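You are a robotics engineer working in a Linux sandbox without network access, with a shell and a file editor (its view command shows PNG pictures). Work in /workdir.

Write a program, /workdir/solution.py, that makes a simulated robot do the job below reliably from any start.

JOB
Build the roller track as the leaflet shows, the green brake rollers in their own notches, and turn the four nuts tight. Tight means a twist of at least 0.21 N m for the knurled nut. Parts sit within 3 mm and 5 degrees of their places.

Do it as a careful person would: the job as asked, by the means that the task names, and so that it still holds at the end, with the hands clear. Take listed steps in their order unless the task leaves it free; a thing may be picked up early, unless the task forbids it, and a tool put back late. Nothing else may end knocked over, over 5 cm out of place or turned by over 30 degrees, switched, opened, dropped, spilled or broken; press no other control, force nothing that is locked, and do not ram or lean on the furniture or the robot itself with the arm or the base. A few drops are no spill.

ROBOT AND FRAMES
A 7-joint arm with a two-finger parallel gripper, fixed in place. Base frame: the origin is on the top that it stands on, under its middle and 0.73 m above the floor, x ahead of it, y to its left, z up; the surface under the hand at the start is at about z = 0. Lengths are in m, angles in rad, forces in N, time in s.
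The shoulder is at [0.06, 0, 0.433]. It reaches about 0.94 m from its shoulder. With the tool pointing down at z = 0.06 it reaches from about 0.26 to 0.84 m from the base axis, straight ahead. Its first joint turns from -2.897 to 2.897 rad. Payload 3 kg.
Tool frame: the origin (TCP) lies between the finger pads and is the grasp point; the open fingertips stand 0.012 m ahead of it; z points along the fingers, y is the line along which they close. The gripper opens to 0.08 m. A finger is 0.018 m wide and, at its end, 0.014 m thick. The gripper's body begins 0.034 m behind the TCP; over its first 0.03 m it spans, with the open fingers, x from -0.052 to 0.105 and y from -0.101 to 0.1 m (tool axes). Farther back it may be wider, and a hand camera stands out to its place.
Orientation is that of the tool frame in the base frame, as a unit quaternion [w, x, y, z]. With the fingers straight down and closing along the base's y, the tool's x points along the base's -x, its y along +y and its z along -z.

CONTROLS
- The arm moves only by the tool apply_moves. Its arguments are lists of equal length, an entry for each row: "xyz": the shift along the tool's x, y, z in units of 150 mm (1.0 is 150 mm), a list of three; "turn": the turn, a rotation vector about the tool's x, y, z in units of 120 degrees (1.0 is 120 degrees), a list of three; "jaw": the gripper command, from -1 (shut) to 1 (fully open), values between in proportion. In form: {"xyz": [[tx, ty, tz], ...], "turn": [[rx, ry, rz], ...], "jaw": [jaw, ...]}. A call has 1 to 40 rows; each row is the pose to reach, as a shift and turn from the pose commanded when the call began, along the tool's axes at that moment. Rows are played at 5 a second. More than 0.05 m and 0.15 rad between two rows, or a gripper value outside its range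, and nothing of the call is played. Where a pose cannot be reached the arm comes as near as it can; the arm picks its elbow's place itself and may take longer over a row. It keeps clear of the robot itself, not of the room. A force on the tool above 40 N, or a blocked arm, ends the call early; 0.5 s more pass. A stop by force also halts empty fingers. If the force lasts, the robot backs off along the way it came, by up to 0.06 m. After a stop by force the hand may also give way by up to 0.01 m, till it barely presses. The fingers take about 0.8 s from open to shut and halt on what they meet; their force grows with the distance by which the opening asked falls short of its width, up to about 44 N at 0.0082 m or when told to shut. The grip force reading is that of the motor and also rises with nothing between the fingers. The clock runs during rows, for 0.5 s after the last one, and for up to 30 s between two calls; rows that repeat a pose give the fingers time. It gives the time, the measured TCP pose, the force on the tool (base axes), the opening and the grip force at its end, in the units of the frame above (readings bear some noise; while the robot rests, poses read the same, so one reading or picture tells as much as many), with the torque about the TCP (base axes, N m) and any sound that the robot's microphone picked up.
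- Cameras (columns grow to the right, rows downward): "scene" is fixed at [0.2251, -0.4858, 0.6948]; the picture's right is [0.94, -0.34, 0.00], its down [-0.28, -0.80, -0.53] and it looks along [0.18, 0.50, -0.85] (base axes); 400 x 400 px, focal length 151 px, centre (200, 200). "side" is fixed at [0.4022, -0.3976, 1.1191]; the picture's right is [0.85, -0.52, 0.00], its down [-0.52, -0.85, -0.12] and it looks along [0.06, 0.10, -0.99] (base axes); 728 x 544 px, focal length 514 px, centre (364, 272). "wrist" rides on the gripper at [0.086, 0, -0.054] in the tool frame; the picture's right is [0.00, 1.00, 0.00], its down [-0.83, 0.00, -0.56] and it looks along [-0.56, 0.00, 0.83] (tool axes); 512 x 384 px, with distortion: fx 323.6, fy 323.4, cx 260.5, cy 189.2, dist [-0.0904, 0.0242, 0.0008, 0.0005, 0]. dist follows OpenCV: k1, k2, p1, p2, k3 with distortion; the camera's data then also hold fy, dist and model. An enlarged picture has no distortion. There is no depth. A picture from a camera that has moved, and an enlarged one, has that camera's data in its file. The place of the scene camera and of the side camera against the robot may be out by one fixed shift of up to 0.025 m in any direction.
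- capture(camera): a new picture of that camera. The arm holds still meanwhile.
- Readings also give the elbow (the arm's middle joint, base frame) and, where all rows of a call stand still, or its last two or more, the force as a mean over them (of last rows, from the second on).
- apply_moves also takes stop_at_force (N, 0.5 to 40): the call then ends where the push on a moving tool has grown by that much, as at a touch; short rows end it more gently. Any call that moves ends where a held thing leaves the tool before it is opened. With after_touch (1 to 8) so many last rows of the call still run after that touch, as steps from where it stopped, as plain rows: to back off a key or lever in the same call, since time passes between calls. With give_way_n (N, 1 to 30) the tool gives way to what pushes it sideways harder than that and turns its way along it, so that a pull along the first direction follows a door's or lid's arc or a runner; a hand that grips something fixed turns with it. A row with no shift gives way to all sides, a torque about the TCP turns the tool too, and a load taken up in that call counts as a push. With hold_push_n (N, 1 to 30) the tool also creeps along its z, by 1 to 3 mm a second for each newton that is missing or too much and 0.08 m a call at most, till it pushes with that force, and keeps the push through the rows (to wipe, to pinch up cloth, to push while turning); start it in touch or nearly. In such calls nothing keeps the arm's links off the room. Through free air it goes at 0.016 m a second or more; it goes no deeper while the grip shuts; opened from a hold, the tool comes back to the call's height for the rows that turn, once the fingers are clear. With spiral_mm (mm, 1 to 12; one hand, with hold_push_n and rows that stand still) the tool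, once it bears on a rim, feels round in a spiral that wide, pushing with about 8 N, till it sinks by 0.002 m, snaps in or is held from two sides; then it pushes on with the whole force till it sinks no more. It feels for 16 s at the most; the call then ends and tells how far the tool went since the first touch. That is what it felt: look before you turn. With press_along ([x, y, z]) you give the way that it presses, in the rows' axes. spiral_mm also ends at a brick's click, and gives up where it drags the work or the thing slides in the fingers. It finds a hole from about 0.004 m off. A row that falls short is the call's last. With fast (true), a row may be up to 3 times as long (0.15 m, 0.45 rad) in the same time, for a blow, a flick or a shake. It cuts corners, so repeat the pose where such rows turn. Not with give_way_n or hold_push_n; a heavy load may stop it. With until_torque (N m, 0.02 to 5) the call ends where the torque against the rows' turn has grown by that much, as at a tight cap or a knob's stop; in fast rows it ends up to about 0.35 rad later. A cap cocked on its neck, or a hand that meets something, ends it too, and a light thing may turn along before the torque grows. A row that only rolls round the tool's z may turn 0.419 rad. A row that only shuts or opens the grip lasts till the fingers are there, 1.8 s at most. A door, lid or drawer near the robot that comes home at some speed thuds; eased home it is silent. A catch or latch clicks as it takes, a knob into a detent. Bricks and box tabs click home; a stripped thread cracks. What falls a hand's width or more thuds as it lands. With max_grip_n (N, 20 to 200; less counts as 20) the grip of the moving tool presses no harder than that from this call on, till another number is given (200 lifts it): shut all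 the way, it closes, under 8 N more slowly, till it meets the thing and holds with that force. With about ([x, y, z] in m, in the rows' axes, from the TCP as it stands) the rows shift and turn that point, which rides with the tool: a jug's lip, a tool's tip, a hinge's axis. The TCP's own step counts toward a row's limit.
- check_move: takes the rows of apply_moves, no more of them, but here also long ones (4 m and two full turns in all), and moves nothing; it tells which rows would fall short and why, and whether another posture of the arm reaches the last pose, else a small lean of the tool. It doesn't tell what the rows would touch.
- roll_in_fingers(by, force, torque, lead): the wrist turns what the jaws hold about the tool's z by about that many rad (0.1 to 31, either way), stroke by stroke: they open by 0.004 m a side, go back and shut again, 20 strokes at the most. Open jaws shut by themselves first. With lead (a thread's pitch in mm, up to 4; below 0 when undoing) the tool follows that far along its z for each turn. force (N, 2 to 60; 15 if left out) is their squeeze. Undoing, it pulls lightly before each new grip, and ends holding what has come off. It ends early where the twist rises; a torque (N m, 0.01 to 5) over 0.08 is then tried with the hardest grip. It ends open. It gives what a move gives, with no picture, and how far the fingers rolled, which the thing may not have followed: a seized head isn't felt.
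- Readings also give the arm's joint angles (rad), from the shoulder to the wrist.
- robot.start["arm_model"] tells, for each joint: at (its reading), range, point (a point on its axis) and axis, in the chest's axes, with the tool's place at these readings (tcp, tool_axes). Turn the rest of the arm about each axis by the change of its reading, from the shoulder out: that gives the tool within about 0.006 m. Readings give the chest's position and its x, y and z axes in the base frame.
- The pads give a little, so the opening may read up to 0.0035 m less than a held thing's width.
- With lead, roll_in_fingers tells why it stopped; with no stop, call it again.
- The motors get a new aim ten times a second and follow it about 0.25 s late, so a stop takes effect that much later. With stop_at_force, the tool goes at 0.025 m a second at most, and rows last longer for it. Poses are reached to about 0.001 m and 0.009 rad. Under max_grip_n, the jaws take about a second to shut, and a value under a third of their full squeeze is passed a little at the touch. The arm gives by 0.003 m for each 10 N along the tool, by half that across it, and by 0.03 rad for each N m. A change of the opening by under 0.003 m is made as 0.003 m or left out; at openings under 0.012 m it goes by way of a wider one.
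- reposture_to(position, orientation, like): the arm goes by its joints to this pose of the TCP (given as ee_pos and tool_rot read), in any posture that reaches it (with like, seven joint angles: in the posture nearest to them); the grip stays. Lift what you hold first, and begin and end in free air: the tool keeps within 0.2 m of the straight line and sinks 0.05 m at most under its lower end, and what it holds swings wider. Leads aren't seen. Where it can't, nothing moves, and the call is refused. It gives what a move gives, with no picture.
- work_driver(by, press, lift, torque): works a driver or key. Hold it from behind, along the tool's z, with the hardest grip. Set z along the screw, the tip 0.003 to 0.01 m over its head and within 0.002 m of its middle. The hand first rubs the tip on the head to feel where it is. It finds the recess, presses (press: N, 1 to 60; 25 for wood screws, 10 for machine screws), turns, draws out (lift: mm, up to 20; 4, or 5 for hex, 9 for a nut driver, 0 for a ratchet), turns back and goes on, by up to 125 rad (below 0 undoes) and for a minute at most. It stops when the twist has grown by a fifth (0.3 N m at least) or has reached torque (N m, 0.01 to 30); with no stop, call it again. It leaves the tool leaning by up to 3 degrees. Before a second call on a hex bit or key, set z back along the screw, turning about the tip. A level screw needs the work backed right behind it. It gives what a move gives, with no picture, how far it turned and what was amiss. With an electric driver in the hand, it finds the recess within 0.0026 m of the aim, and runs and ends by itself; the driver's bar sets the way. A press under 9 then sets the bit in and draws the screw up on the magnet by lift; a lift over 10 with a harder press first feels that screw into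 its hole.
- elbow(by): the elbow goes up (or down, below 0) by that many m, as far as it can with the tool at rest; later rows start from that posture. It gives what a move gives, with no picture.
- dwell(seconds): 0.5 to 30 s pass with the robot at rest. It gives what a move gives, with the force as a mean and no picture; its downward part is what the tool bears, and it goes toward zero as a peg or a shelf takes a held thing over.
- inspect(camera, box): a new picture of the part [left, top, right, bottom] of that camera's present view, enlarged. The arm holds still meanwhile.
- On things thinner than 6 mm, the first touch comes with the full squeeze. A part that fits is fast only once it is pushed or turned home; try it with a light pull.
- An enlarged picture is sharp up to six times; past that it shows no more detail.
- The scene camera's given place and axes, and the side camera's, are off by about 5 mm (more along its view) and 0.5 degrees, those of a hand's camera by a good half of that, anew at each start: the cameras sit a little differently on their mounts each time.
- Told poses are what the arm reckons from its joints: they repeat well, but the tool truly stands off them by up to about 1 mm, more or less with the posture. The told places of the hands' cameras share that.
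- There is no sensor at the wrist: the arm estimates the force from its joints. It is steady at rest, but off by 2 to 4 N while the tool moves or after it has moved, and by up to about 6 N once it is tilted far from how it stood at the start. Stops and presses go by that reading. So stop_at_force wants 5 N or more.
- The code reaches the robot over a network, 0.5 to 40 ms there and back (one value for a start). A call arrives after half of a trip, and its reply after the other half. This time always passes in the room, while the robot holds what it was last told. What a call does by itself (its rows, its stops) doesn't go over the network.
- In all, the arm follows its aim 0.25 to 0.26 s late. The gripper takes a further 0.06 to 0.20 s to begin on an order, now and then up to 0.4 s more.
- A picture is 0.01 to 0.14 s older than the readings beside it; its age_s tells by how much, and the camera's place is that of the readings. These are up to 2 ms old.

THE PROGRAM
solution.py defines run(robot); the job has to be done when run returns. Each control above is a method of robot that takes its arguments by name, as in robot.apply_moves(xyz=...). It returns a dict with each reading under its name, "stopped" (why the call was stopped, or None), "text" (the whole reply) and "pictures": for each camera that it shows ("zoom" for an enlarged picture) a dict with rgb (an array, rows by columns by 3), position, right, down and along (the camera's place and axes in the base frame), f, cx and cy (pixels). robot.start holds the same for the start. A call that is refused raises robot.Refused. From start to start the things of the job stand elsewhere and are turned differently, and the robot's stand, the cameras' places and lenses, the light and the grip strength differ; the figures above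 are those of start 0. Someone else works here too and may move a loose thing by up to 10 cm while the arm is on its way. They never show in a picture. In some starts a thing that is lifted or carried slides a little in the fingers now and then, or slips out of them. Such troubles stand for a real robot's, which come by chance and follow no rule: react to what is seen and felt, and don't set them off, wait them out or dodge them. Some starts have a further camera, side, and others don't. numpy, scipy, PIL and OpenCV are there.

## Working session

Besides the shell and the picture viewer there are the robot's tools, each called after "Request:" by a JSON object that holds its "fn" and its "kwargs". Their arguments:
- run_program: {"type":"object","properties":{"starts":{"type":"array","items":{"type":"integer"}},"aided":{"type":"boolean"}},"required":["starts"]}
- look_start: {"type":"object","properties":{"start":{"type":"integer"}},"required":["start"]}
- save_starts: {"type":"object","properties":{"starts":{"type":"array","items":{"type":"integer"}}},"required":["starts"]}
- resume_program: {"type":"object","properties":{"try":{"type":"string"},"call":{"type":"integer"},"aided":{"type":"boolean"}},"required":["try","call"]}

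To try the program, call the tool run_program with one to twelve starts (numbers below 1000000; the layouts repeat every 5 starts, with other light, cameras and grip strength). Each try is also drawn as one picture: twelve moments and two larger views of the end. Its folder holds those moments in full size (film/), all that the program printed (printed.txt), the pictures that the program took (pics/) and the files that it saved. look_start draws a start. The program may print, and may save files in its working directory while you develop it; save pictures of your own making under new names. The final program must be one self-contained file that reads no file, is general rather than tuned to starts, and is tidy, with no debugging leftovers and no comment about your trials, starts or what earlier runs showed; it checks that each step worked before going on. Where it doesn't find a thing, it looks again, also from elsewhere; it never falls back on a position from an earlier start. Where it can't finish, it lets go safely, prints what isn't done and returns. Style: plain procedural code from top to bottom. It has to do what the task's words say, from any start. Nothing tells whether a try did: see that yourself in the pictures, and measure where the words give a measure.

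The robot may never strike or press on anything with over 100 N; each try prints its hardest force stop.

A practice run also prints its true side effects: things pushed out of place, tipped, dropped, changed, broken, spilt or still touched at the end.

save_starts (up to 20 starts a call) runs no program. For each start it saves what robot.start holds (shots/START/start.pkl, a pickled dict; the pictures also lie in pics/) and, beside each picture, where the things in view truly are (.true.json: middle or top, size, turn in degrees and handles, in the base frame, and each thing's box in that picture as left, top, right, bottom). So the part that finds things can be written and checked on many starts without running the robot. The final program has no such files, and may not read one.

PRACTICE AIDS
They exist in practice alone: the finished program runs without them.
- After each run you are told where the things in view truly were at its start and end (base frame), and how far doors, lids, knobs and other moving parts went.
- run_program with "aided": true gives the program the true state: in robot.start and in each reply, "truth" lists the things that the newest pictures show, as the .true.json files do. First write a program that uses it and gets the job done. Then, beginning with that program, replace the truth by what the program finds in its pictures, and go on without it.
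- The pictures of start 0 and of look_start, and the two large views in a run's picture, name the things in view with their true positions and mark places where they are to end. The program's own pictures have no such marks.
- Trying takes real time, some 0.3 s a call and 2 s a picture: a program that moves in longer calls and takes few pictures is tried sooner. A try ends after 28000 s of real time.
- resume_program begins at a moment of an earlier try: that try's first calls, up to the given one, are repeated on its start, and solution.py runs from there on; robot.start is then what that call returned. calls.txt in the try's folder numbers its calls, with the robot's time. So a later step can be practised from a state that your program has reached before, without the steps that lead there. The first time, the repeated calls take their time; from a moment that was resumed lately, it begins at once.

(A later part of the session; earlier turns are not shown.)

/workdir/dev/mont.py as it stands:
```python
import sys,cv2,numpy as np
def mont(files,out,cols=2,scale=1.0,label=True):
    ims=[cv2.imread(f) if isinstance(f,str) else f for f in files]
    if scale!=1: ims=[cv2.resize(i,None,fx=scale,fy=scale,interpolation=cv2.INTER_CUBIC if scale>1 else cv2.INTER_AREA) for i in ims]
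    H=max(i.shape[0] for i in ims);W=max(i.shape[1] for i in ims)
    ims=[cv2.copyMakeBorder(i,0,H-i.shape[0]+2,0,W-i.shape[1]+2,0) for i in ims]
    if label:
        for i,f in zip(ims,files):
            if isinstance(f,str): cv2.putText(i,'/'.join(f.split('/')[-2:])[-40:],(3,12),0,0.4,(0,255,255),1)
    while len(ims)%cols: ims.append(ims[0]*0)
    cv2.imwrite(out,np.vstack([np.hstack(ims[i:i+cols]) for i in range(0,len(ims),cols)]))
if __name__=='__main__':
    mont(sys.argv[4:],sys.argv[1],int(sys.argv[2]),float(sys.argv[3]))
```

```bash
cd /workdir; cat dev/p3_move.py dev/p4_job.py
```

```text
# ---------------------------------------------------------------- moving

def note(reply):
    w, x, y, z = reply['tool_rot']
    now['tool'] = pose(reply['ee_pos'], Rotation.from_quat([x, y, z, w]).as_rotvec())
    now['width'], now['torque'] = reply['width'], reply['torque']
    return reply


def hand(place, yaw, tilt=0.0):
    """The tool pointing down, its camera facing along yaw; tilt turns the camera further down."""
    return level(place, yaw) @ pose(turn=(0, tilt, 0)) @ DOWN


def facing(tool):
    return heading(tool @ DOWN)


def viewpoint(target, away, yaw, tilt=0.0):
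    """The tool pose from which the camera has a target in the middle of its picture."""
    return hand(target - apply(hand((0, 0, 0), yaw, tilt), LENS + away * SIGHT), yaw, tilt)


def span(tool):
    """The distance from the shoulder to the wrist; the elbow's range allows 0.213 to 0.72."""
    to_shoulder = SHOULDER - apply(tool, (0, 0, -0.207))
    lengthwise = to_shoulder @ tool[:3, 2]
    return np.hypot(norm(to_shoulder - lengthwise * tool[:3, 2]) - 0.088, lengthwise)


def within_reach(tool):
    """The pose moved out or in, till the arm is neither folded nor stretched and the hand is off its base."""
    outward = (tool[:3, 3] - SHOULDER) * (1, 1, 0)
    outward /= norm(outward)
    body = surface_points(HAND, 0.05)
    for _ in range(100):
        if 0.228 < span(tool) < 0.705 and norm(apply(tool, body)[:, :2], axis=1).min() > 0.145:
            break
        tool = pose(outward * (0.003 if span(tool) < 0.6 else -0.003)) @ tool
    return tool


def rows_through(start, stations, step):
    rows = []
    for station in stations:
        shift, turn = difference(start, station)
        count = max(1, int(np.ceil(max(norm(shift) / step, norm(turn) / 0.135))))
        rows += [start @ pose(shift * k / count, turn * k / count) for k in range(1, count + 1)]
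        start = station
    return rows


def as_rows(start, rows):
    steps = [difference(start, row) for row in rows]
    return dict(xyz=[(shift / 0.15).tolist() for shift, _ in steps],
                turn=[(turn / np.radians(120)).tolist() for _, turn in steps], jaw=[now['jaw']] * len(rows))


def move(robot, *stations, step=0.04, **options):
    """Moves the tool on straight lines through these poses; tells why it stopped, if it did."""
    start = now['tool']
    rows = rows_through(start, stations, step)
    while rows:
        reply = note(robot.apply_moves(**as_rows(start, rows[:40]), **options))
        if reply['stopped']:
            break
        start, rows = rows[:40][-1], rows[40:]
    return reply['stopped']


def settle(robot, goal):
    """Corrects the tool's pose till it is as near to the goal as the arm can aim."""
    for attempt in range(5):
        shift, turn = difference(now['tool'], goal)
        ease = 1 + attempt / 8
        if norm(shift[:2]) < 0.0006 * ease and abs(shift[2]) < 0.0012 and np.abs(turn).max() < 0.005 * ease:
            break
        move(robot, now['tool'] @ pose(shift, turn * (np.abs(turn) > 0.004)), step=0.02)
    return distance(now['tool'], goal) < 0.003


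def clear_height():
    """The tool's height at which the fingers and what they hold pass over the work."""
    part = now['held'] and now['held']['part']
    below = part['rise'] - part['solids'][0][:, 2].min() if part else 0.012
    return 0.095 + below


def over(tool):
    return raised(tool, max(0.0, clear_height() - tool[2, 3]))


def route(goal):
    """Up, across and down to the goal, round the places and the turns that the arm cannot reach."""
    stations = [over(now['tool']), over(goal), goal]
    yaws = [facing(station) for station in stations[:2]]
    if np.ptp(yaws) > 2.5:
        stations.insert(1, hand((now['tool'][:3, 3] + goal[:3, 3]) / 2, np.mean(yaws)))
        stations[1] = over(stations[1])
    return [within_reach(row) for row in rows_through(now['tool'], stations, 0.035)[:-1]] + [goal]


def travel(robot, goal):
    """Goes over the work to a pose; if the arm's posture bars the way, backs away from its base first."""
    carrying = now['held'] is not None
    for _ in range(3):
        move(robot, *route(goal))
        shift, turn = difference(now['tool'], goal)
        if norm(shift) < 0.006 and norm(turn) < 0.04:
            return True
        if carrying and not holding():
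            return False
        outward = (now['tool'][:3, 3] - SHOULDER) * (1, 1, 0)
        move(robot, within_reach(over(pose(outward * (0.4 / norm(outward) - 1) / 2) @ now['tool'])))
    return False


def reachable(robot, *stations):
    rows = route(stations[0])
    rows = rows[:-3][::1 + len(rows) // 30] + rows[-3:] + list(stations[1:])
    return 'short' not in robot.check_move(**as_rows(now['tool'], rows))['text']


def jaws(robot, opening):
    jaw = float(np.clip(opening / 0.04 - 1, -1, 1))
    if jaw != now['jaw']:
        now['jaw'] = jaw
        move(robot, now['tool'])


def holding():
    """Tells from the opening whether the fingers still have the part."""
    if now['held'] and not -0.004 < now['width'] - now['held']['part']['size'][1] < 0.003:
        return False
    return now['held'] is not None


def lower(robot, height, step=0.001):
    """Lowers the tool gently till it touches or has reached a height."""
    return move(robot, raised(now['tool'], height - now['tool'][2, 3]), step=step, stop_at_force=9)


def surface_points(solids, spacing):
    points = []
    for solid in solids:
        axes = [np.linspace(a, b, 2 + int((b - a) / spacing)) for a, b in zip(solid.min(0), solid.max(0))]
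        points.append(np.array(list(itertools.product(*axes))))
    return np.vstack(points)


def clearance(points, obstacles):
    """The least distance from these points to the obstacles; below zero inside one."""
    least = 1.0
    for way, low, high in obstacles:
        out = np.abs(apply(way, points) - (low + high) / 2) - (high - low) / 2
        least = min(least, (norm(np.maximum(out, 0), axis=1) + np.minimum(out.max(1), 0)).min())
    return least


# ---------------------------------------------------------------- finding things

def on_bench(along, back, height=0.0):
    """A point given along the frame and behind it, as the hand faces it."""
    return apply(level(now['frame'][:2, 3].tolist() + [0], now['ahead'] - QUARTER), (along, back, height))


def behind(seat):
    """How far a seat lies behind the frame's middle, toward the leaflet."""
    return (now['frame'][:2, :2] @ seat[:2, 3]) @ (np.cos(now['ahead']), np.sin(now['ahead']))


def look_at(robot, target, away, yaw, tilt=0.0):
    travel(robot, within_reach(viewpoint(target, away, yaw, tilt)))
    return look(robot)


def frames_in(view):
    return guesses_by_colour(view, FRAME, np.zeros(view['rgb'].shape[:2], bool))


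def find_frame(robot):
    """Finds the frame and, from several sides of it, calibrates the hand camera."""
    hints = [T[:3, 3] for T in frames_in(look(robot, 'scene'))]
    sweep = [np.array([np.cos(a), np.sin(a), 0]) * 0.55 for a in (-0.4, -1.0, 0.2, 0.8)]
    for place in hints + sweep:
        tool = within_reach(viewpoint(place, 0.45, QUARTER, 0.45))
        move(robot, raised(now['tool'], max(0.0, 0.38 - now['tool'][2, 3])), raised(tool, max(0.0, 0.38 - tool[2, 3])))
        views = [look(robot)]
        for rough in frames_in(views[0]):
            now['frame'], agreement = fit(views[:1], FRAME, rough, (0.03, 0.03, 0.01, 0, 0, 0.1))
            if agreement < 0.5:
                continue
            now['ahead'] = heading(now['frame']) % np.pi - QUARTER
            now['ahead'] += np.pi if now['ahead'] < YAWS[1] - np.pi else 0
            for along, away, turn, tilt in ((0.08, 0.3, -2.3, 0.3), (-0.05, 0.24, -QUARTER, 0), (0.1, 0.22, 0, 0), (-0.11, 0.22, 0, 0)):
                views.append(look_at(robot, on_bench(along, 0, 0.03), away, now['ahead'] + turn, tilt))
            flips = [level((*now['frame'][:2, 3], 0), heading(now['frame']) + turn) for turn in (0, np.pi)]
            best = max(flips, key=lambda T: calibrate(views, T)[1])
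            now['frame'], agreement = calibrate(views, best)
            if agreement > 0.8:
                return True
            now['mount'] = np.eye(4)
            break
    return False


def read_leaflet(robot):
    """The notches of the green rollers, counted from the end stop."""
    for along, back, away, turn in ((0, 0.23, 0.42, 0), (0.15, 0.2, 0.36, 0.2), (-0.15, 0.2, 0.36, -0.2), (0.3, 0.3, 0.5, -0.5)):
        view = look_at(robot, on_bench(along, back, 0.12), away, now['ahead'] + turn)
        for uv in drawings(view)[:4]:
            notches = read_drawing(look_closer(robot, view, uv))
            if notches:
                return notches
    return None


def survey(robot, parts, wanted=None):
    """Looks over the bench for loose parts; ends early once one of a wanted kind is seen."""
    near = [(0.33, -0.07, 0.4, 0.45), (0, -0.05, 0.45, 0.45), (-0.37, -0.1, 0.38, 0.25)]
    far = [(-0.37, -0.3, 0.42, 0.45), (0, -0.35, 0.42, 0.45), (0.25, -0.28, 0.4, 0.45)]
    for along, back, away, tilt in near + (far if wanted else []):
        take_stock(look_at(robot, on_bench(along, back), away, now['ahead'], tilt), parts)
        if wanted and loose(wanted):
            break


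def loose(part):
    return [T for kind, T in now['loose'] if kind is part]


def forget(T):
    now['loose'] = [(kind, U) for kind, U in now['loose'] if distance(T, U) > 0.018]


def turned_for_hand(part, T, liked):
    """Of the poses that look the same for a part, the one that the hand takes best, facing near liked."""
    turns = [liked - heading(T)] if part is NUT else [0, np.pi]
    options = [T @ level((0, 0, 0), turn) for turn in turns]
    return min(options, key=lambda U: abs(heading(U) - liked) + (0 if YAWS[0] < heading(U) < YAWS[1] else 9))


def overlook(robot, part, T):
    """A picture of a whole part from above its near end and a little to its side."""
    T = turned_for_hand(part, T, now['ahead'] - (0.7 if part is not NUT else 0))
    length = part['size'][0]
    side = 0.04 if apply(inv(T), SHOULDER)[1] < 0 else -0.04
    if part is RAIL:
        side = 0.05 if apply(inv(T), now['frame'][:3, 3])[1] < 0 else -0.05
    eye = apply(level(T[:3, 3], heading(T)), (-length / 2 - 0.045, side, max(0.18, 0.6 * length)))
    travel(robot, within_reach(hand(eye - apply(hand((0, 0, 0), heading(T)), LENS), heading(T))))
    return look(robot)


def locate(robot, part, hint):
    """Looks for a loose part near the hint and, failing that, round about and all over the bench."""
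    for attempt in range(8):
        if hint is not None:
            view = overlook(robot, part, hint)
            now['loose'] = [(kind, T) for kind, T in now['loose'] if kind is not part or not overlap(part, T, hint)]
            take_stock(view, [part])
            seen = [T for T in loose(part) if overlap(part, T, hint)]
            if seen and distance(seen[0], hint) < 0.025 and in_sight(view, ends(part, seen[0])):
                return seen[0], view
            if not seen:
                before = loose(part)
                take_stock(look_at(robot, hint[:3, 3] * (1, 1, 0), 0.38, now['ahead'], 0.3), [part])
                seen = [T for T in loose(part) if not any(overlap(part, T, U) for U in before)]
            if seen:
                hint = min(seen, key=lambda T: distance(T, hint))
                continue
        if not loose(part):
            survey(robot, [part], part)
        if not loose(part):
            break
        hint = next_of(part)
    return None, None


def next_of(part):
    """The loose part to fetch next: the outermost, but a green roller leaves room for leaning over the next."""
    spans = [norm(T[:2, 3] - SHOULDER[:2]) for T in loose(part)]
    return loose(part)[int(np.argmin(spans) if part is GREEN else np.argmax(spans))] if spans else None


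# ---------------------------------------------------------------- picking up

def grips(part, T):
    """The ways to take a part, each as its cost, the tool's pose in the part's axes and the opening."""
    turns = np.arange(-12, 12) * np.pi / 12 if part is NUT else (0, np.pi)
    leans = both_ways(0.12, 0.25, 0.38, 0.46, 0.54) if part['spin'] == 0 else [0]
    tilts = (0, 0.4, 0.6, 0.7, 0.8) if part is NUT else [0]
    shifts = both_ways(0.02, 0.036, 0.05, 0.07) if part is RAIL else [0]
    lifts = (0, 0.003) if part is RAIL else [0]
    for turn, lean, tilt, shift, lift in itertools.product(turns, leans, tilts, shifts, lifts):
        grip = level((shift, 0, lift + 0.004 * tilt), turn) @ pose(turn=(lean, tilt, 0)) @ raised(DOWN, part['rise'])
        yaw = facing(T @ grip)
        leans_outward = np.cos(yaw - np.arctan2(T[1, 3], T[0, 3])) > 0.8
        if YAWS[0] < yaw < YAWS[1] and (leans_outward or not tilt):
            cost = abs(lean) + 2 * tilt + 3 * abs(shift) + 20 * lift + 0.05 * abs(yaw - now['ahead'] + 0.4)
            cost += 20 * max(0.0, 0.232 - span(backed(T @ grip, 0.035)))
            for spare, extra in ((0.012, 0), (0.007, 0.03), (0.004, 0.1)):
                yield cost + extra, grip, part['size'][1] + spare


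def room_for(tool, opening, T):
    """How far the hand stays from all but the loose part at T."""
    near = [block for block in obstacles(T) + blocks(np.eye(4), STAND) if clearance(tool[None, :3, 3], [block]) < 0.15]
    body = clearance(apply(tool, surface_points(HAND, 0.012)), near) - 0.002
    return min(body, clearance(apply(tool, surface_points(finger_solids(opening), 0.008)), near))


def choose_grip(robot, part, T):
    """The best grip that keeps the hand off its surroundings and that the arm can reach."""
    options = []
    for cost, grip, opening in grips(part, T):
        room = room_for(T @ grip, opening, T)
        if room > -0.003:
            options.append((cost + 60 * max(0.0, 0.002 - room), grip, opening))
    refused = []
    for _, grip, opening in sorted(options, key=lambda option: option[0]):
        if len(refused) < 60 and not any(np.allclose(grip, other) for other in refused):
            if reachable(robot, backed(T @ grip, 0.035), T @ grip):
                return grip, opening
            refused.append(grip)
    return None, None


def pick(robot, part, T, first_view):
    """Takes a located part, after a last look from just above it."""
    grip, opening = choose_grip(robot, part, T)
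    if grip is None or not travel(robot, backed(T @ grip, 0.035)):
        return False
    T, agreement = fit([first_view, look(robot)], part, T, part['play'], obstacles(T), 0.006)
    if agreement < 0.5:
        return False
    goal = T @ grip
    jaws(robot, opening)
    settle(robot, backed(goal, 0.03))
    move(robot, goal, step=0.004, stop_at_force=9)
    if distance(now['tool'], goal) < 0.004:
        jaws(robot, 0)
        now['held'] = dict(part=part, pose=in_fingers(part, inv(now['tool']) @ T), origin=T)
        if holding():
            now['nests'].append((part, T))
            forget(T)
            move(robot, raised(now['tool'], 0.012), backed(raised(now['tool'], 0.012), 0.02))
            return True
        now['held'] = None
        jaws(robot, max(opening, now['width'] + 0.006))
    move(robot, backed(now['tool'], 0.035))
    return False


def in_fingers(part, held):
    """A held part's pose in the tool's axes, centred and squared by the fingers."""
    axis = held[:3, 2] if part is NUT else held[:3, 0] * -np.sign(held[0, 0])
    pitch = np.arctan2(-axis[0], -axis[2]) if part is NUT else np.arctan2(axis[2], -axis[0])
    return pose(held[:3, 3] * (1, 0, 1)) @ DOWN @ pose(turn=(0, pitch, 0))


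# ---------------------------------------------------------------- putting in

def let_go(robot):
    """Opens the fingers just enough, and draws them straight out."""
    jaws(robot, now['held']['part']['size'][1] + (0.004 if now['held']['part']['spin'] == 0 else 0.009))
    now['held'] = None
    move(robot, backed(now['tool'], 0.03), step=0.015)
    jaws(robot, 0.08)


def see_held(view):
    """Measures how the held part lies in the fingers."""
    held = now['held']
    part = held['part']
    T, agreement = fit([view], part, now['tool'] @ held['pose'], part['slide'], slack=0.008)
    if agreement > 0.5:
        held['pose'] = inv(now['tool']) @ T
    return agreement > 0.5


def feel_in(robot, part, height):
    """Presses lightly and feels round till the held part sinks to its depth."""
    move(robot, now['tool'], now['tool'], hold_push_n=12, spiral_mm=7)
    if part is RAIL and holding() and now['tool'][2, 3] > height + 0.003:
        swings = [level((0, 0, 0), turn) for turn in (0.025, -0.025, 0)]
        move(robot, *[now['tool'] @ swing for swing in swings for _ in range(5)], hold_push_n=12)


def insert(robot, seat):
    """Carries the held part to a seat, given in the frame's axes, and lowers it in."""
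    part = now['held']['part']
    liked = now['ahead'] - (QUARTER if part is RAIL else 0)
    seat = inv(now['frame']) @ turned_for_hand(part, now['frame'] @ seat, liked)
    for attempt in range(3):
        if not travel(robot, within_reach(over(now['frame'] @ seat @ inv(now['held']['pose'])))) or not holding():
            return False
        view = look(robot)
        see_held(view)
        in_front = obstacles()[len(FRAME['solids']):] + blocks(now['tool'] @ now['held']['pose'], part['solids'])
        frame, agreement = fit([view], FRAME, now['frame'], (0.0002, 0.0002, 0, 0, 0, 0.0003), in_front, 0.002)
        goal = (frame if agreement > 0.6 else now['frame']) @ seat @ inv(now['held']['pose'])
        above = raised(goal, part['entry'] + 0.004)
        move(robot, above, step=0.02)
        if holding() and settle(robot, above):
            lower(robot, goal[2, 3] - 0.004)
            if holding() and now['tool'][2, 3] > goal[2, 3] + 0.003:
                feel_in(robot, part, goal[2, 3])
            if holding() and abs(now['tool'][2, 3] - goal[2, 3]) < 0.003 and distance(now['tool'], goal) < 0.012:
                return True
        if not holding():
            return False
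        move(robot, above, step=0.004, stop_at_force=20)
    return False


def set_down(robot, place):
    """Sets the held part down in a pose on the bench or in its tray."""
    goal = place @ inv(now['held']['pose'])
    if travel(robot, raised(goal, 0.03)) and holding():
        settle(robot, raised(goal, 0.02))
        lower(robot, goal[2, 3] - 0.003, step=0.002)
    let_go(robot)
    return place


def free_place():
    """A clear place for the held part, well away from the robot's base."""
    held = now['held']
    T = level((*held['origin'][:2, 3], held['part']['rest']), facing(now['tool']))
    outward = T[:3, 3] * (1, 1, 0) / norm(T[:2, 3])
    places = [pose(outward * (radius - norm(T[:2, 3])) + T[:3, 1] * aside) @ T
              for radius in (0.3, 0.34, 0.38, 0.42) for aside in (0, 0.04, -0.04)]
    return max(places, key=lambda U: min(clearance(U[None, :3, 3], obstacles()), 0.09))


def sits_right(robot, part, seat):
    """Checks in a picture that a part lies in its seat."""
    goal = now['frame'] @ seat
    for view in (lambda: look(robot), lambda: overlook(robot, part, goal)):
        T, agreement = fit([view()], part, goal, (0 if part is RAIL else 0.003, 0.003, 0.003, 0, 0.03, 0.03), obstacles(), 0.003)
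        shift, turn = difference(goal, T)
        if agreement > 0.5 and np.abs(shift).max() < 0.004 and norm(turn) < 0.05:
            return True
    return False


def final_twist(robot):
    """Turns the nut on with the full grip till the fingers slip; gives the twist that it bore."""
    jaws(robot, 0)
    if now['width'] < 0.02:
        return None
    move(robot, *[now['tool'] @ pose(turn=(0, 0, turn)) for turn in np.linspace(0.03, 0.45, 15)])
    loaded = now['torque'][2]
    jaws(robot, 0.038)
    return loaded - now['torque'][2]


def tighten(robot, seat):
    """Runs the nut in the fingers down its stud, in strokes short enough to spare the leaflet."""
    axis = (now['frame'] @ seat)[:2, 3]
    top, lowest = now['tool'][2, 3], SEATED_NUT + NUT['rise']
    now['held'] = None
    jaws(robot, 0.038)
    rolled, twist, felt = 0.0, 0.0, False
    for _ in range(36):
        start = hand((*axis, max(lowest, top - PITCH * rolled / (2 * np.pi))), now['ahead'] + STROKE / 2)
        move(robot, start)
        if felt or rolled > 42:
            twist = final_twist(robot)
            if twist is None or twist > 1.25 * TIGHT:
                break
            move(robot, start)
        reply = note(robot.roll_in_fingers(by=STROKE, force=20, torque=0.25, lead=1000 * PITCH))
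        rolled += reply['fingers rolled']
        felt = reply['stopped'] is not None
    move(robot, raised(now['tool'], 0.025), step=0.015)
    jaws(robot, 0.08)
    return twist is not None and twist > 1.25 * TIGHT


def install(robot, part, seat):
    """Fetches a part of this kind and fits it; what is lost on the way is looked for and fetched again."""
    hint = next_of(part)
    for attempt in range(7):
        jaws(robot, 0.08)
        T, view = locate(robot, part, hint)
        if T is None:
            return False
        hint = T
        if not pick(robot, part, T, view):
            continue
        if part is NUT and now['held']['pose'][2, 2] > -0.98:
            hint = set_down(robot, free_place())
            continue
        if not insert(robot, seat):
            if holding():
                set_down(robot, turned_for_hand(part, now['held']['origin'], facing(now['tool'])))
            else:
                hint = level((*now['tool'][:2, 3], part['rest']), facing(now['tool']))
                now['held'] = None
            continue
        if part is NUT:
            done = tighten(robot, seat)
        else:
            let_go(robot)
            done = sits_right(robot, part, seat)
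        if done:
            now['placed'].append((part, now['frame'] @ seat))
            return True
        if part is NUT:
            return False
        hint = now['frame'] @ seat
    return False


# ---------------------------------------------------------------- the job

def steps(greens):
    """The leaflet's steps, each a list of parts with their seats in the frame's axes."""
    order = range(8) if max(greens) >= 7 - min(greens) else range(7, -1, -1)
    rollers = [(GREEN if k in greens else STEEL, level((NOTCHES[k], 0, 0.036), QUARTER)) for k in order]
    stop = [(STOP, level((SLOT, 0, 0.049), QUARTER))]
    rails = [(RAIL, level((0, s * 0.081, WALL_TOP + 0.009))) for s in SIDES]
    rails.sort(key=lambda rail: -behind(rail[1]))
    nuts = [(NUT, level((x, y, STUD_TOP + 0.0087 - NUT['entry']))) for x, y in STUDS]
    return rollers + stop + rails + nuts


def run(robot):
    note(robot.start)
    now['shapes'] = {camera: shot['rgb'].shape[:2] for camera, shot in robot.start['pictures'].items()}
    if not find_frame(robot):
        print('Not done: the frame was not found.')
        return
    greens = read_leaflet(robot)
    if greens is None:
        print('Not done: the leaflet could not be read.')
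        return
    survey(robot, [STEEL, GREEN, STOP, RAIL, NUT])
    todo = steps(greens)
    while todo and install(robot, *todo[0]):
        todo.pop(0)
    travel(robot, within_reach(hand(on_bench(0, -0.12, 0.25), now['ahead'])))
    print('Not done: ' + ', '.join(part['name'] for part, _ in todo) if todo else 'The track is built and its nuts are tight.')
```

```bash
cd /workdir; cat dev/dbg.py dev/t_r.py dev/show.py dev/kin.py dev/off.py; ls runs | tail -15; ./lg 028_start12 160 200
```

```text
# ================================================================ DEV ONLY
import pickle, base64, time, traceback
np.set_printoptions(precision=4, suppress=True, linewidth=170)
PARTS = {p['name']: p for p in (STEEL, GREEN, STOP, RAIL, NUT)}
D = dict(n=0, calls=0, clock=0, truth={}, log=open('log.txt', 'w'), depth=0, t0=time.time())
def desc(T): return None if T is None else np.r_[T[:3,3]*1e3,np.degrees(Rotation.from_matrix(T[:3,:3]).as_euler('ZYX'))].round(1).tolist()
def log(*a): print(f"[{D['calls']:4d} {D['clock']:6.1f}]", ' ' * D['depth'], *a, file=D['log'], flush=True)
def freeze(o):
    if isinstance(o, dict):
        if 'solids' in o: return ('PART', o['name'])
        return {k: freeze(v) for k, v in o.items()}
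    if isinstance(o, (list, tuple)): return type(o)(freeze(v) for v in o)
    return o
def thaw(o):
    if isinstance(o, tuple) and len(o) == 2 and isinstance(o[0], str) and o[0] == 'PART': return PARTS[o[1]]
    if isinstance(o, dict): return {k: thaw(v) for k, v in o.items()}
    if isinstance(o, (list, tuple)): return type(o)(thaw(v) for v in o)
    return o
def brief(o):
    if isinstance(o, np.ndarray): return str(desc(o)) if o.shape == (4, 4) else str(o.round(4).tolist()) if o.size < 8 else 'arr'
    if isinstance(o, dict): return o['name'] if 'solids' in o else f"view{o.get('n')}" if 'tone' in o else 'dict'
    if isinstance(o, (list, tuple)): return '(' + ', '.join(brief(v) for v in o[:8]) + ')'
    if isinstance(o, (float, np.floating)): return f'{o:.4g}'
    return '' if isinstance(o, Spy) else str(o)
class Spy:
    def __init__(s, robot): s.r = robot; s.start = robot.start; s.Refused = robot.Refused
    def __getattr__(s, name):
        def call(**kw):
            r = getattr(s.r, name)(**kw); D['calls'] += 1; D['clock'] = r.get('clock', D['clock']); D['reply'] = r
            if 'joint angles' in r and abs(r['joint angles'][4]) > D.get('j5', (0,))[0]: D['j5'] = (abs(r['joint angles'][4]), D['calls'])
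            if r.get('truth') is not None: D['truth'] = r['truth']
            if name in ('apply_moves', 'roll_in_fingers', 'reposture_to', 'dwell'):
                opts = {k: v for k, v in kw.items() if k not in ('xyz', 'turn', 'jaw')}
                snd = [l for l in r['text'].split('\n') if 'sound' in l.lower() or 'heard' in l.lower()]
                w, x, y, z = r['tool_rot']; T = pose(r['ee_pos'], Rotation.from_quat([x, y, z, w]).as_rotvec())
                log('.', name[:5], len(kw.get('xyz', [])), opts or '', desc(T @ DOWN), 'w', r['width'], 'F', r['ft_force'], 'q', np.round(r['joint angles'], 1).tolist() if len(kw.get('xyz', [])) > 4 else '', r['stopped'] or '', r.get('fingers rolled', ''), *snd)
            return r
        return call
_as_view = as_view
def as_view(shot, camera):
    v = _as_view(shot, camera); D['n'] += 1; v['n'] = D['n']
    if now['held'] and D['truth']:
        H = now['tool'] @ now['held']['pose']
        t = min(D['truth'], key=lambda t: norm(np.array(t['centre']) - H[:3, 3]))
        log('truth held', t['name'], 'minus belief', ((np.array(t['centre']) - H[:3, 3]) * 1e3).round(1).tolist(), 'yaw', t['yaw'], 'tilt', t.get('tilt'))
    T = now['tool']; x, y, z, w = Rotation.from_matrix(T[:3, :3]).as_quat()
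    pickle.dump(dict(shot, state=dict(ee_pos=T[:3, 3], tool_rot=[w, x, y, z], width=now['width']), truth=D['truth'], which=camera, now=freeze(now)), open(f"v{D['n']:03d}.pkl", 'wb'))
    log('view', D['n'], camera)
    return v
def trace(name):
    f = globals().get(name)
    if f is None: return
    def g(*a, **k):
        loud = name not in QUIET
        if name == 'install': pickle.dump(freeze(now), open(f"s{D['calls']:04d}.state", 'wb'))
        if loud: log(name, brief(a))
        D['depth'] += 1
        try: r = f(*a, **k)
        finally: D['depth'] -= 1
        if name == 'take_stock': log('stock', brief(a), [(p['name'][:5], [int(round(v)) for v in desc(T)[:4]]) for p, T in now['loose'] if p in a[1]] if False else '; '.join(f"{p['name'][:5]} {[int(round(v)) for v in desc(T)[:4]]}" for p, T in now['loose'] if any(p is q for q in a[1])))
        elif name == 'fit':
            if D.get('stack', [''])[-1] != 'detect': log('fit', brief(a[:3]), '->', brief(r))
        else: log('<-', name, brief(r))
        if name in SHOW and r is False: D['bad'] = D.get('bad', 0) + 1
        if D.get('bad', 0) > globals().get('MAXBAD', 3): D['bad'] = 0; raise RuntimeError('too many failures')
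        if name == 'final_twist': print(f'twist {brief(r)}', end='; ')
        elif name in SHOW and not (r is True): print(f"{D['calls']} {name} {brief(a)[3:45]} -> {brief(r)[:30]}")
        return r
    def h(*a, **k):
        st = D.setdefault('stack', [''])
        if name == 'fit': return g(*a, **k)
        st.append(name)
        try: return g(*a, **k)
        finally: st.pop()
    globals()[name] = h
QUIET = ('fit', 'take_stock', 'detect', 'calibrate', 'see_held', 'settle', 'read_drawing', 'choose_grip')
SHOW = ('find_frame', 'read_leaflet', 'install', 'pick', 'insert', 'tighten', 'sits_right', 'final_twist')
for _n in 'find_frame read_leaflet read_drawing calibrate survey locate pick choose_grip insert feel_in set_down sits_right tighten install fit take_stock detect see_held final_twist'.split(): trace(_n)
_run = run
def run(robot):
    spy = Spy(robot)
    try:
        if 'trial' in globals(): trial(spy)
        else: _run(spy)
    except Exception:
        traceback.print_exc(file=D['log']); print(traceback.format_exc().strip().split('\n')[-1][:200])
    print('clock', D['clock'], 'calls', D['calls'], 'views', D['n'], 'real', round(time.time() - D['t0']), 'j5', D.get('j5'))
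    D['log'].flush()
def begin(robot):
    note(robot.start); now['shapes'] = dict(wrist=(384, 512), scene=(400, 400))
    if 'STATE' in globals():
        now.update(thaw(pickle.loads(base64.b64decode(STATE)))); note(robot.start)
def trial(robot):
    begin(robot)
    todo = steps([1, 4])[len(now['placed']):]
    while todo and install(robot, *todo[0]): todo.pop(0)
    print('left', len(todo))
"""show.py out cols scale run:view[,view] ... : draws logged views with the known things"""
from off import *
out=[]
for a in sys.argv[4:]:
    r,ns=a.split(':');d=glob.glob(f'/workdir/runs/{r}*')[0] if not r.startswith('/') else r
    for n in ns.split(','):
        plain=n.endswith('p');n=int(n.rstrip('p'))
        v=load(f'{d}/v{n:03d}.pkl');im=canvas(v)
        try: nx=thaw(pickle.load(open(f'{d}/v{n+1:03d}.pkl','rb'))['now'])
        except FileNotFoundError: nx=now
        if not plain:
            for p,T in nx['loose']: draw(im,v,p,T,(0,255,0) if p is not GREEN else (255,255,0))
            for p,T in now['placed']: draw(im,v,p,T,(255,0,255))
            if now['held']: draw(im,v,now['held']['part'],v['tool']@(nx['held'] or now['held'])['pose'],(0,0,255))
        cv2.putText(im,f'{r}:{n}',(3,12),0,.45,(0,255,255),1);out.append(im)
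mont(out,'/workdir/v/'+sys.argv[1],int(sys.argv[2]),float(sys.argv[3]))
import numpy as np, pickle
from scipy.spatial.transform import Rotation as Rot
from scipy.optimize import least_squares
s=pickle.load(open('/workdir/shots/0/start.pkl','rb'))
M=s['arm_model']; CH=np.array(s['chest position'])
AT=np.array(M['at']);PT=np.array(M['point'])+CH;AX=np.array(M['axis']);AX/=np.linalg.norm(AX,axis=1)[:,None]
RNG=np.array(M['range']);TCP=np.array(M['tcp'])+CH;TR=np.array(M['tool_axes']).T
def fk(q,all=False):
    R=np.eye(3);t=np.zeros(3);pts=[]
    Rs=Rot.from_rotvec(AX*(np.array(q)-AT)[:,None]).as_matrix()
    for i in range(7):
        pts.append(R@PT[i]+t)
        t=t+R@(PT[i]-Rs[i]@PT[i]);R=R@Rs[i]
    if all: return R@TCP+t,R@TR,np.array(pts)
    return R@TCP+t,R@TR
def ik(p,R,q0,w=1e-3):
    q0=np.clip(q0,RNG[:,0]+1e-3,RNG[:,1]-1e-3)
    def f(q):
        a,B=fk(q);return np.r_[a-p,0.3*Rot.from_matrix(R.T@B).as_rotvec(),w*(q-q0)]
    r=least_squares(f,q0,bounds=(RNG[:,0],RNG[:,1]))
    return r.x,np.linalg.norm(r.fun[:6])
import sys,pickle,time,glob
sys.path.insert(0,'/workdir/dev')
from mont import mont
for f in ('p1_geo','p2_see','p3_move','p4_job'):
    try: exec(open(f'/workdir/dev/{f}.py').read())
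    except FileNotFoundError: pass
np.set_printoptions(precision=4,suppress=True,linewidth=170)
PARTS={p['name']:p for p in (STEEL,GREEN,STOP,RAIL,NUT)}
def thaw(o):
    if isinstance(o, tuple) and len(o) == 2 and isinstance(o[0], str) and o[0] == 'PART': return PARTS[o[1]]
    if isinstance(o, dict): return {k: thaw(v) for k, v in o.items()}
    if isinstance(o, (list, tuple)): return type(o)(thaw(v) for v in o)
    return o
def load(f,camera='wrist'):
    p=pickle.load(open(f,'rb'));st=p['state'];w,x,y,z=st['tool_rot']
    now['tool']=pose(st['ee_pos'],Rotation.from_quat([x,y,z,w]).as_rotvec());now['width']=st['width']
    if 'now' in p: now.update(thaw(p['now']))
    v=as_view(p,p.get('which',camera));v['truth']=p.get('truth');v['tool']=now['tool'];v['raw']=p
    return v
def canvas(v): return np.ascontiguousarray(np.clip(v['rgb'][...,::-1],0,255).astype(np.uint8))
def draw(im,v,part,T,col=(0,255,0),dots=False):
    for s in part['solids']+[m for m,_ in part['marks']]:
        h=silhouette(v,inv(v['camera'])@T,s)
        if h is not None: cv2.polylines(im,[np.round(h[1]*8).astype(np.int32)],True,col,1,cv2.LINE_AA,3)
    if dots:
        P=edges(v,part,T,3,[])
        for u in P[1][P[3]]: cv2.circle(im,tuple(np.round(u*8).astype(int)),6,(0,0,255),-1,cv2.LINE_AA,3)
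    return im
def desc(T): return np.r_[T[:3,3]*1e3,np.degrees(Rotation.from_matrix(T[:3,:3]).as_euler('ZYX'))].round(1)
023_start10
024_start10
025_start10
026_start10
027_start10
028_start11
028_start12
028_start13
028_start14
028_start15
028_start16
028_start17
028_start18
028_start19
028_start20
[ 162 223.3] <- choose_grip ([0.0,1.8,3.6,-180.0,0.0,-153.6],0.033)
[ 163 227.8] . apply 7 [859.4,-207.1,62.0,90.0,0.1,-26.4] w 0.0797 F [0.6,-0.7,0.8] q [-0.2,1.4,-0.0,1.0,0.3,0.4,-2.1] 
[ 164 227.8] view 40 wrist
[ 164 227.8] fit ((view39,view40),green roller,[875.9,-206.6,26.1,90.1,-0.0,-0.0]) -> ([875.9,-206.7,26.0,90.1,-0.1,-0.0],0.5591)
[ 165 229.2] . apply 1 [859.0,-207.1,61.7,90.0,0.0,-26.3] w 0.0327 F [0.1,-1.3,1.6]
[ 166 229.9] . apply 1 [860.8,-207.0,56.4,90.0,0.0,-26.3] w 0.0327 F [1.3,-1.3,1.5]
[ 167 232.4] . apply 8 s9 [873.5,-205.9,30.2,90.2,0.0,-26.0] w 0.0329 F [-1.2,1.4,1.1] q [-0.2,1.6,-0.0,0.6,0.3,0.5,-2.0] stopped in row 8: TOUCH
[ 168 233.4] . apply 1 [873.6,-206.2,30.3,90.1,0.0,-26.5] w 0.0251 F [0.7,1.2,0.4]
[ 169 234.5] . apply 2 [864.8,-206.2,59.9,90.1,0.0,-26.5] w 0.0251 F [-0.7,0.8,-1.3]
[ 169 234.5] <- pick True
[ 169 234.5] insert (,[91.8,0.0,36.0,90.0,0.0,0.0])
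[ 170 237.4] . apply 12 [568.1,-204.8,111.9,90.0,0.2,0.0] w 0.0251 F [1.8,1.2,0.1] q [-0.2,0.6,-0.2,2.2,0.3,0.4,-2.1] 
[ 171 237.4] truth held green brake roller minus belief [-0.1,-1.6,1.0] yaw 0.0 tilt 27
[ 171 237.4] view 41 wrist
[ 171 237.4] fit ((view41),green roller,[568.1,-205.4,107.0,90.0,0.0,0.0]) -> ([568.3,-207.6,107.5,90.0,-0.2,0.0],0.4892)
[ 171 237.4] <- see_held False
[ 171 237.4] fit ((view41),frame,[475.8,-205.0,0.0,0.1,0.0,0.0]) -> ([475.6,-204.8,0.0,0.1,0.0,0.0],0.9541)
[ 172 239.0] . apply 3 [567.8,-204.6,57.9,90.0,0.2,0.0] w 0.0251 F [-0.4,1.0,-0.2]
[ 173 243.8] . apply 22 s9 [567.7,-204.5,41.2,90.0,0.2,0.0] w 0.0251 F [0.8,-1.0,1.3] q [-0.2,0.8,-0.1,2.1,0.3,0.3,-2.2] stopped in row 21: TOUCH
[ 173 243.8] <- insert True
[ 174 245.2] . apply 1 [567.6,-204.4,41.1,90.0,0.2,0.0] w 0.03 F [-0.2,-0.5,0.6]
[ 175 246.3] . apply 3 [567.8,-204.1,71.1,90.2,0.1,-0.1] w 0.03 F [0.5,-0.3,-2.5]
[ 176 247.4] . apply 1 [567.8,-204.0,70.9,90.2,0.1,-0.1] w 0.0799 F [0.8,-0.1,-2.5]
[ 176 247.4] sits_right (,green roller,[91.8,0.0,36.0,90.0,0.0,0.0])
[ 177 247.4] view 42 wrist
[ 177 247.4] fit ((view42),green roller,[567.7,-204.9,36.0,90.1,0.0,0.0]) -> ([567.7,-205.5,36.7,89.9,-1.0,0.0],0.8208)
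[ 177 247.4] <- sits_right True
[ 177 247.4] <- install True
[ 177 247.4] install (,steel roller,[133.7,0.0,36.0,90.0,0.0,0.0])
[ 177 247.4] locate (,steel roller,[75.7,-210.5,27.6,90.5,0.2,0.0])
[ 178 251.3] . apply 16 [125.8,-297.0,154.2,90.3,0.2,0.2] w 0.0799 F [0.5,2.1,0.2] q [-1.1,0.1,-0.2,3.0,0.2,0.1,-3.1] 
[ 179 251.3] view 43 wrist
[ 179 251.3] <- detect ([75.0,-209.0,26.4,90.1,-0.3,-0.0])
[ 179 251.3] stock (view43,(steel roller)) steel [75,-209,26,90]
[ 179 251.3] <- locate ([75.0,-209.0,26.4,90.1,-0.3,-0.0],view43)
[ 179 251.3] pick (,steel roller,[75.0,-209.0,26.4,90.1,-0.3,-0.0],view43)
[ 180 251.3] <- choose_grip ([0.0,0.0,4.0,180.0,0.0,180.0],0.038)
[ 181 256.5] . apply 8 [75.8,-210.0,65.3,90.4,-0.8,-0.2] w 0.0799 F [0.1,-1.5,0.7] q [-1.9,0.7,0.5,3.0,0.6,-0.6,-3.6] 
[ 182 256.5] view 44 wrist
[ 182 256.5] fit ((view43,view44),steel roller,[75.0,-209.0,26.4,90.1,-0.3,-0.0]) -> ([74.4,-211.0,29.0,89.9,1.8,-0.0],0.3287)
[ 182 256.5] <- pick False
[ 182 256.5] locate (,steel roller,[75.0,-209.0,26.4,90.1,-0.3,-0.0])
[ 183 259.6] . apply 8 [126.1,-297.4,153.4,90.3,0.2,0.1] w 0.0799 F [0.8,1.3,3.6] q [-1.0,0.1,-0.2,3.0,0.4,0.1,-3.2] 
[ 184 259.6] view 45 wrist
[ 184 259.6] <- detect ([75.3,-209.1,27.0,90.1,-0.5,-0.0])
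[ 184 259.6] stock (view45,(steel roller)) steel [75,-209,27,90]
[ 184 259.6] <- locate ([75.3,-209.1,27.0,90.1,-0.5,-0.0],view45)
[ 184 259.6] pick (,steel roller,[75.3,-209.1,27.0,90.1,-0.5,-0.0],view45)
[ 185 259.6] <- choose_grip ([0.0,0.0,4.0,180.0,0.0,180.0],0.038)
[ 186 264.4] . apply 8 [76.0,-209.8,65.4,90.0,-0.4,-0.2] w 0.0799 F [0.3,-0.7,1.0] q [-1.9,0.7,0.5,3.0,0.5,-0.6,-3.6] 
[ 187 264.4] view 46 wrist
[ 187 264.4] fit ((view45,view46),steel roller,[75.3,-209.1,27.0,90.1,-0.5,-0.0]) -> ([74.8,-211.1,29.9,89.5,2.4,-0.0],0.3082)
[ 187 264.4] <- pick False
[ 187 264.4] locate (,steel roller,[75.3,-209.1,27.0,90.1,-0.5,-0.0])
[ 188 266.9] . apply 8 [126.3,-298.5,152.6,89.9,0.1,0.2] w 0.0799 F [-0.6,1.3,-0.4] q [-1.0,0.1,-0.2,3.0,0.3,0.1,-3.2] 
[ 189 266.9] view 47 wrist
[ 189 266.9] <- detect ([75.1,-209.2,26.8,90.1,-0.5,-0.0])
[ 189 266.9] stock (view47,(steel roller)) steel [75,-209,27,90]
[ 189 266.9] <- locate ([75.1,-209.2,26.8,90.1,-0.5,-0.0],view47)
[ 189 266.9] pick (,steel roller,[75.1,-209.2,26.8,90.1,-0.5,-0.0],view47)
[ 190 266.9] <- choose_grip ([0.0,0.0,4.0,180.0,0.0,180.0],0.038)
[ 191 270.9] . apply 8 [75.1,-209.7,66.7,90.2,-0.5,-0.2] w 0.0799 F [1.9,-0.8,0.8] q [-1.9,0.7,0.5,3.0,0.6,-0.6,-3.6] 
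[ 192 270.9] view 48 wrist
[ 192 270.9] fit ((view47,view48),steel roller,[75.1,-209.2,26.8,90.1,-0.5,-0.0]) -> ([74.3,-210.2,27.1,89.1,0.8,-0.0],0.4773)
[ 192 270.9] <- pick False
[ 192 270.9] locate (,steel roller,[75.1,-209.2,26.8,90.1,-0.5,-0.0])
[ 193 273.2] . apply 8 [126.5,-298.7,151.5,90.0,-0.1,-0.1] w 0.0799 F [-0.9,-1.4,0.5] q [-1.1,0.1,-0.2,3.0,0.4,0.1,-3.2] 
[ 194 273.2] view 49 wrist
[ 194 273.2] <- detect ([75.2,-208.8,26.7,90.2,-0.6,-0.0])
[ 194 273.2] stock (view49,(steel roller)) steel [75,-209,27,90]
[ 194 273.2] <- locate ([75.2,-208.8,26.7,90.2,-0.6,-0.0],view49)
[ 194 273.2] pick (,steel roller,[75.2,-208.8,26.7,90.2,-0.6,-0.0],view49)
[ 195 273.2] <- choose_grip ([0.0,0.0,4.0,180.0,0.0,180.0],0.038)
[ 196 277.0] . apply 8 [74.2,-209.9,66.2,90.2,-0.6,-0.0] w 0.0799 F [2.0,0.5,1.1] q [-1.9,0.7,0.5,3.0,0.6,-0.6,-3.6] 
[ 197 277.0] view 50 wrist
[ 197 277.0] fit ((view49,view50),steel roller,[75.2,-208.8,26.7,90.2,-0.6,-0.0]) -> ([74.4,-211.6,30.0,89.3,2.6,-0.0],0.3803)
[ 197 277.0] <- pick False
```

```bash
cd /workdir/dev; python3 show.py a.png 2 1.3 028_start12:43,44,43p,44p
```

```text
(no output)
```

View /workdir/v/a.png

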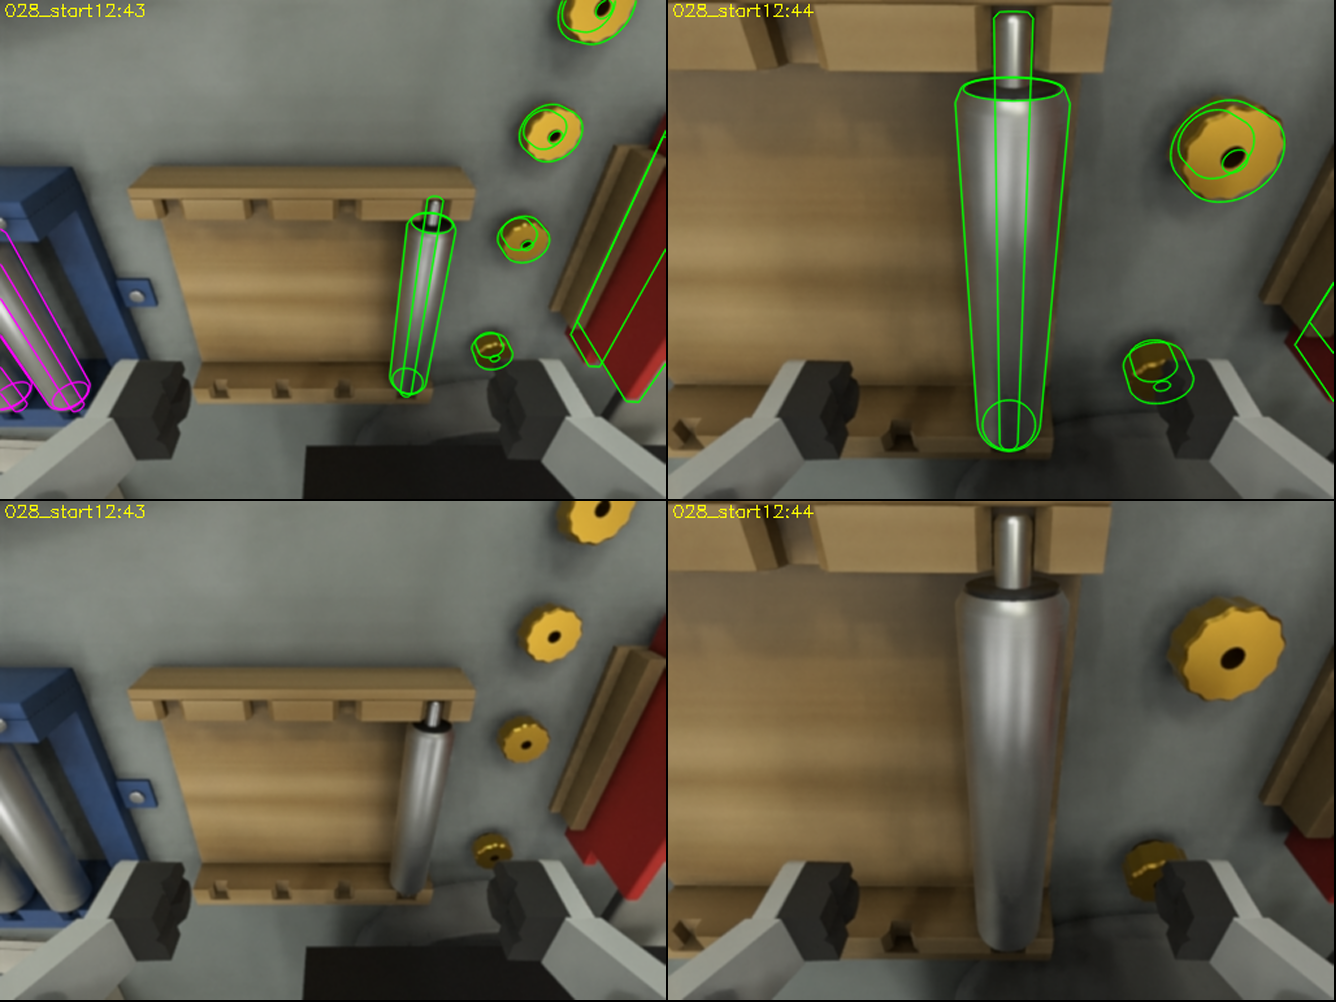

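```bash
cd /workdir; for s in 11 12 13 14 15 16 17 18 19 20; do echo "== $s: $(grep -E '<- (pick|insert|sits_right|tighten|install) False|<- locate \(None' runs/028_start$s/log.txt | awk '{gsub(/[\[\]]/," "); printf "%s:%s ", $1, $4}')"; done; echo; for s in 13 14 15 16 17 18 19 20; do echo "$s: $(grep -E 'fit \(\(view[0-9]+, view' runs/028_start$s/log.txt | sed -e 's/.*), \([a-z]*\).*, \([0-9.]*\))$/\1 \2/' | awk '{printf "%s%.2f ", substr($1,1,2), $2}')"; done
```

```text
== 11: 173:pick 178:pick 183:pick 188:pick 
== 12: 182:pick 187:pick 192:pick 197:pick 
== 13: 191:pick 196:pick 201:pick 711:tighten 
== 14: 188:pick 620:tighten 620:install 
== 15: 188:pick 240:insert 563:tighten 563:install 
== 16: 45:pick 50:pick 197:pick 635:tighten 
== 17: 115:insert 212:insert 238:pick 670:tighten 
== 18: 299:insert 441:tighten 441:install 
== 19: 396:tighten 396:install 
== 20: 419:tighten 419:install 

13: st0.75 st0.81 st0.75 gr0.71 st0.87 st0.81 gr0.71 st0.43 st0.43 st0.46 st0.84 en0.87 ra0.73 ra0.92 nu0.94 nu0.85 nu0.99 nu0.87 nu0.91 
14: st0.85 st0.52 st0.83 gr0.85 st0.93 st0.86 gr0.77 st0.40 st0.87 en0.82 ra0.90 ra0.92 nu0.86 nu0.91 nu0.97 nu0.76 nu0.87 
15: st0.51 st0.60 st0.80 gr0.71 st0.88 st0.81 gr0.52 st0.68 st0.77 en0.80 ra0.62 ra0.68 ra0.74 nu0.85 nu0.79 
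16: st0.71 st0.38 st0.49 st0.59 st0.76 gr0.65 st0.72 st0.73 gr0.87 st0.48 st0.72 en0.95 ra0.72 ra0.72 nu0.73 nu0.92 nu0.96 
17: st0.77 st0.57 st0.75 gr0.69 st0.76 st0.76 st0.78 gr0.90 st0.84 st0.75 en0.49 en0.57 ra0.97 ra0.82 nu0.78 nu0.92 nu0.63 
18: st0.60 st0.50 st0.75 gr0.66 st0.72 st0.91 gr0.81 st0.56 en0.97 ra0.97 ra0.90 nu0.92 nu0.87 
19: st0.74 st0.81 st0.78 gr0.73 st0.74 st0.87 gr0.78 st0.79 en0.97 ra0.92 ra0.94 nu0.74 
20: st0.68 st0.81 st0.55 gr0.65 st0.91 st0.89 gr0.69 st0.79 en0.99 ra0.67 ra0.70 nu0.84 
```

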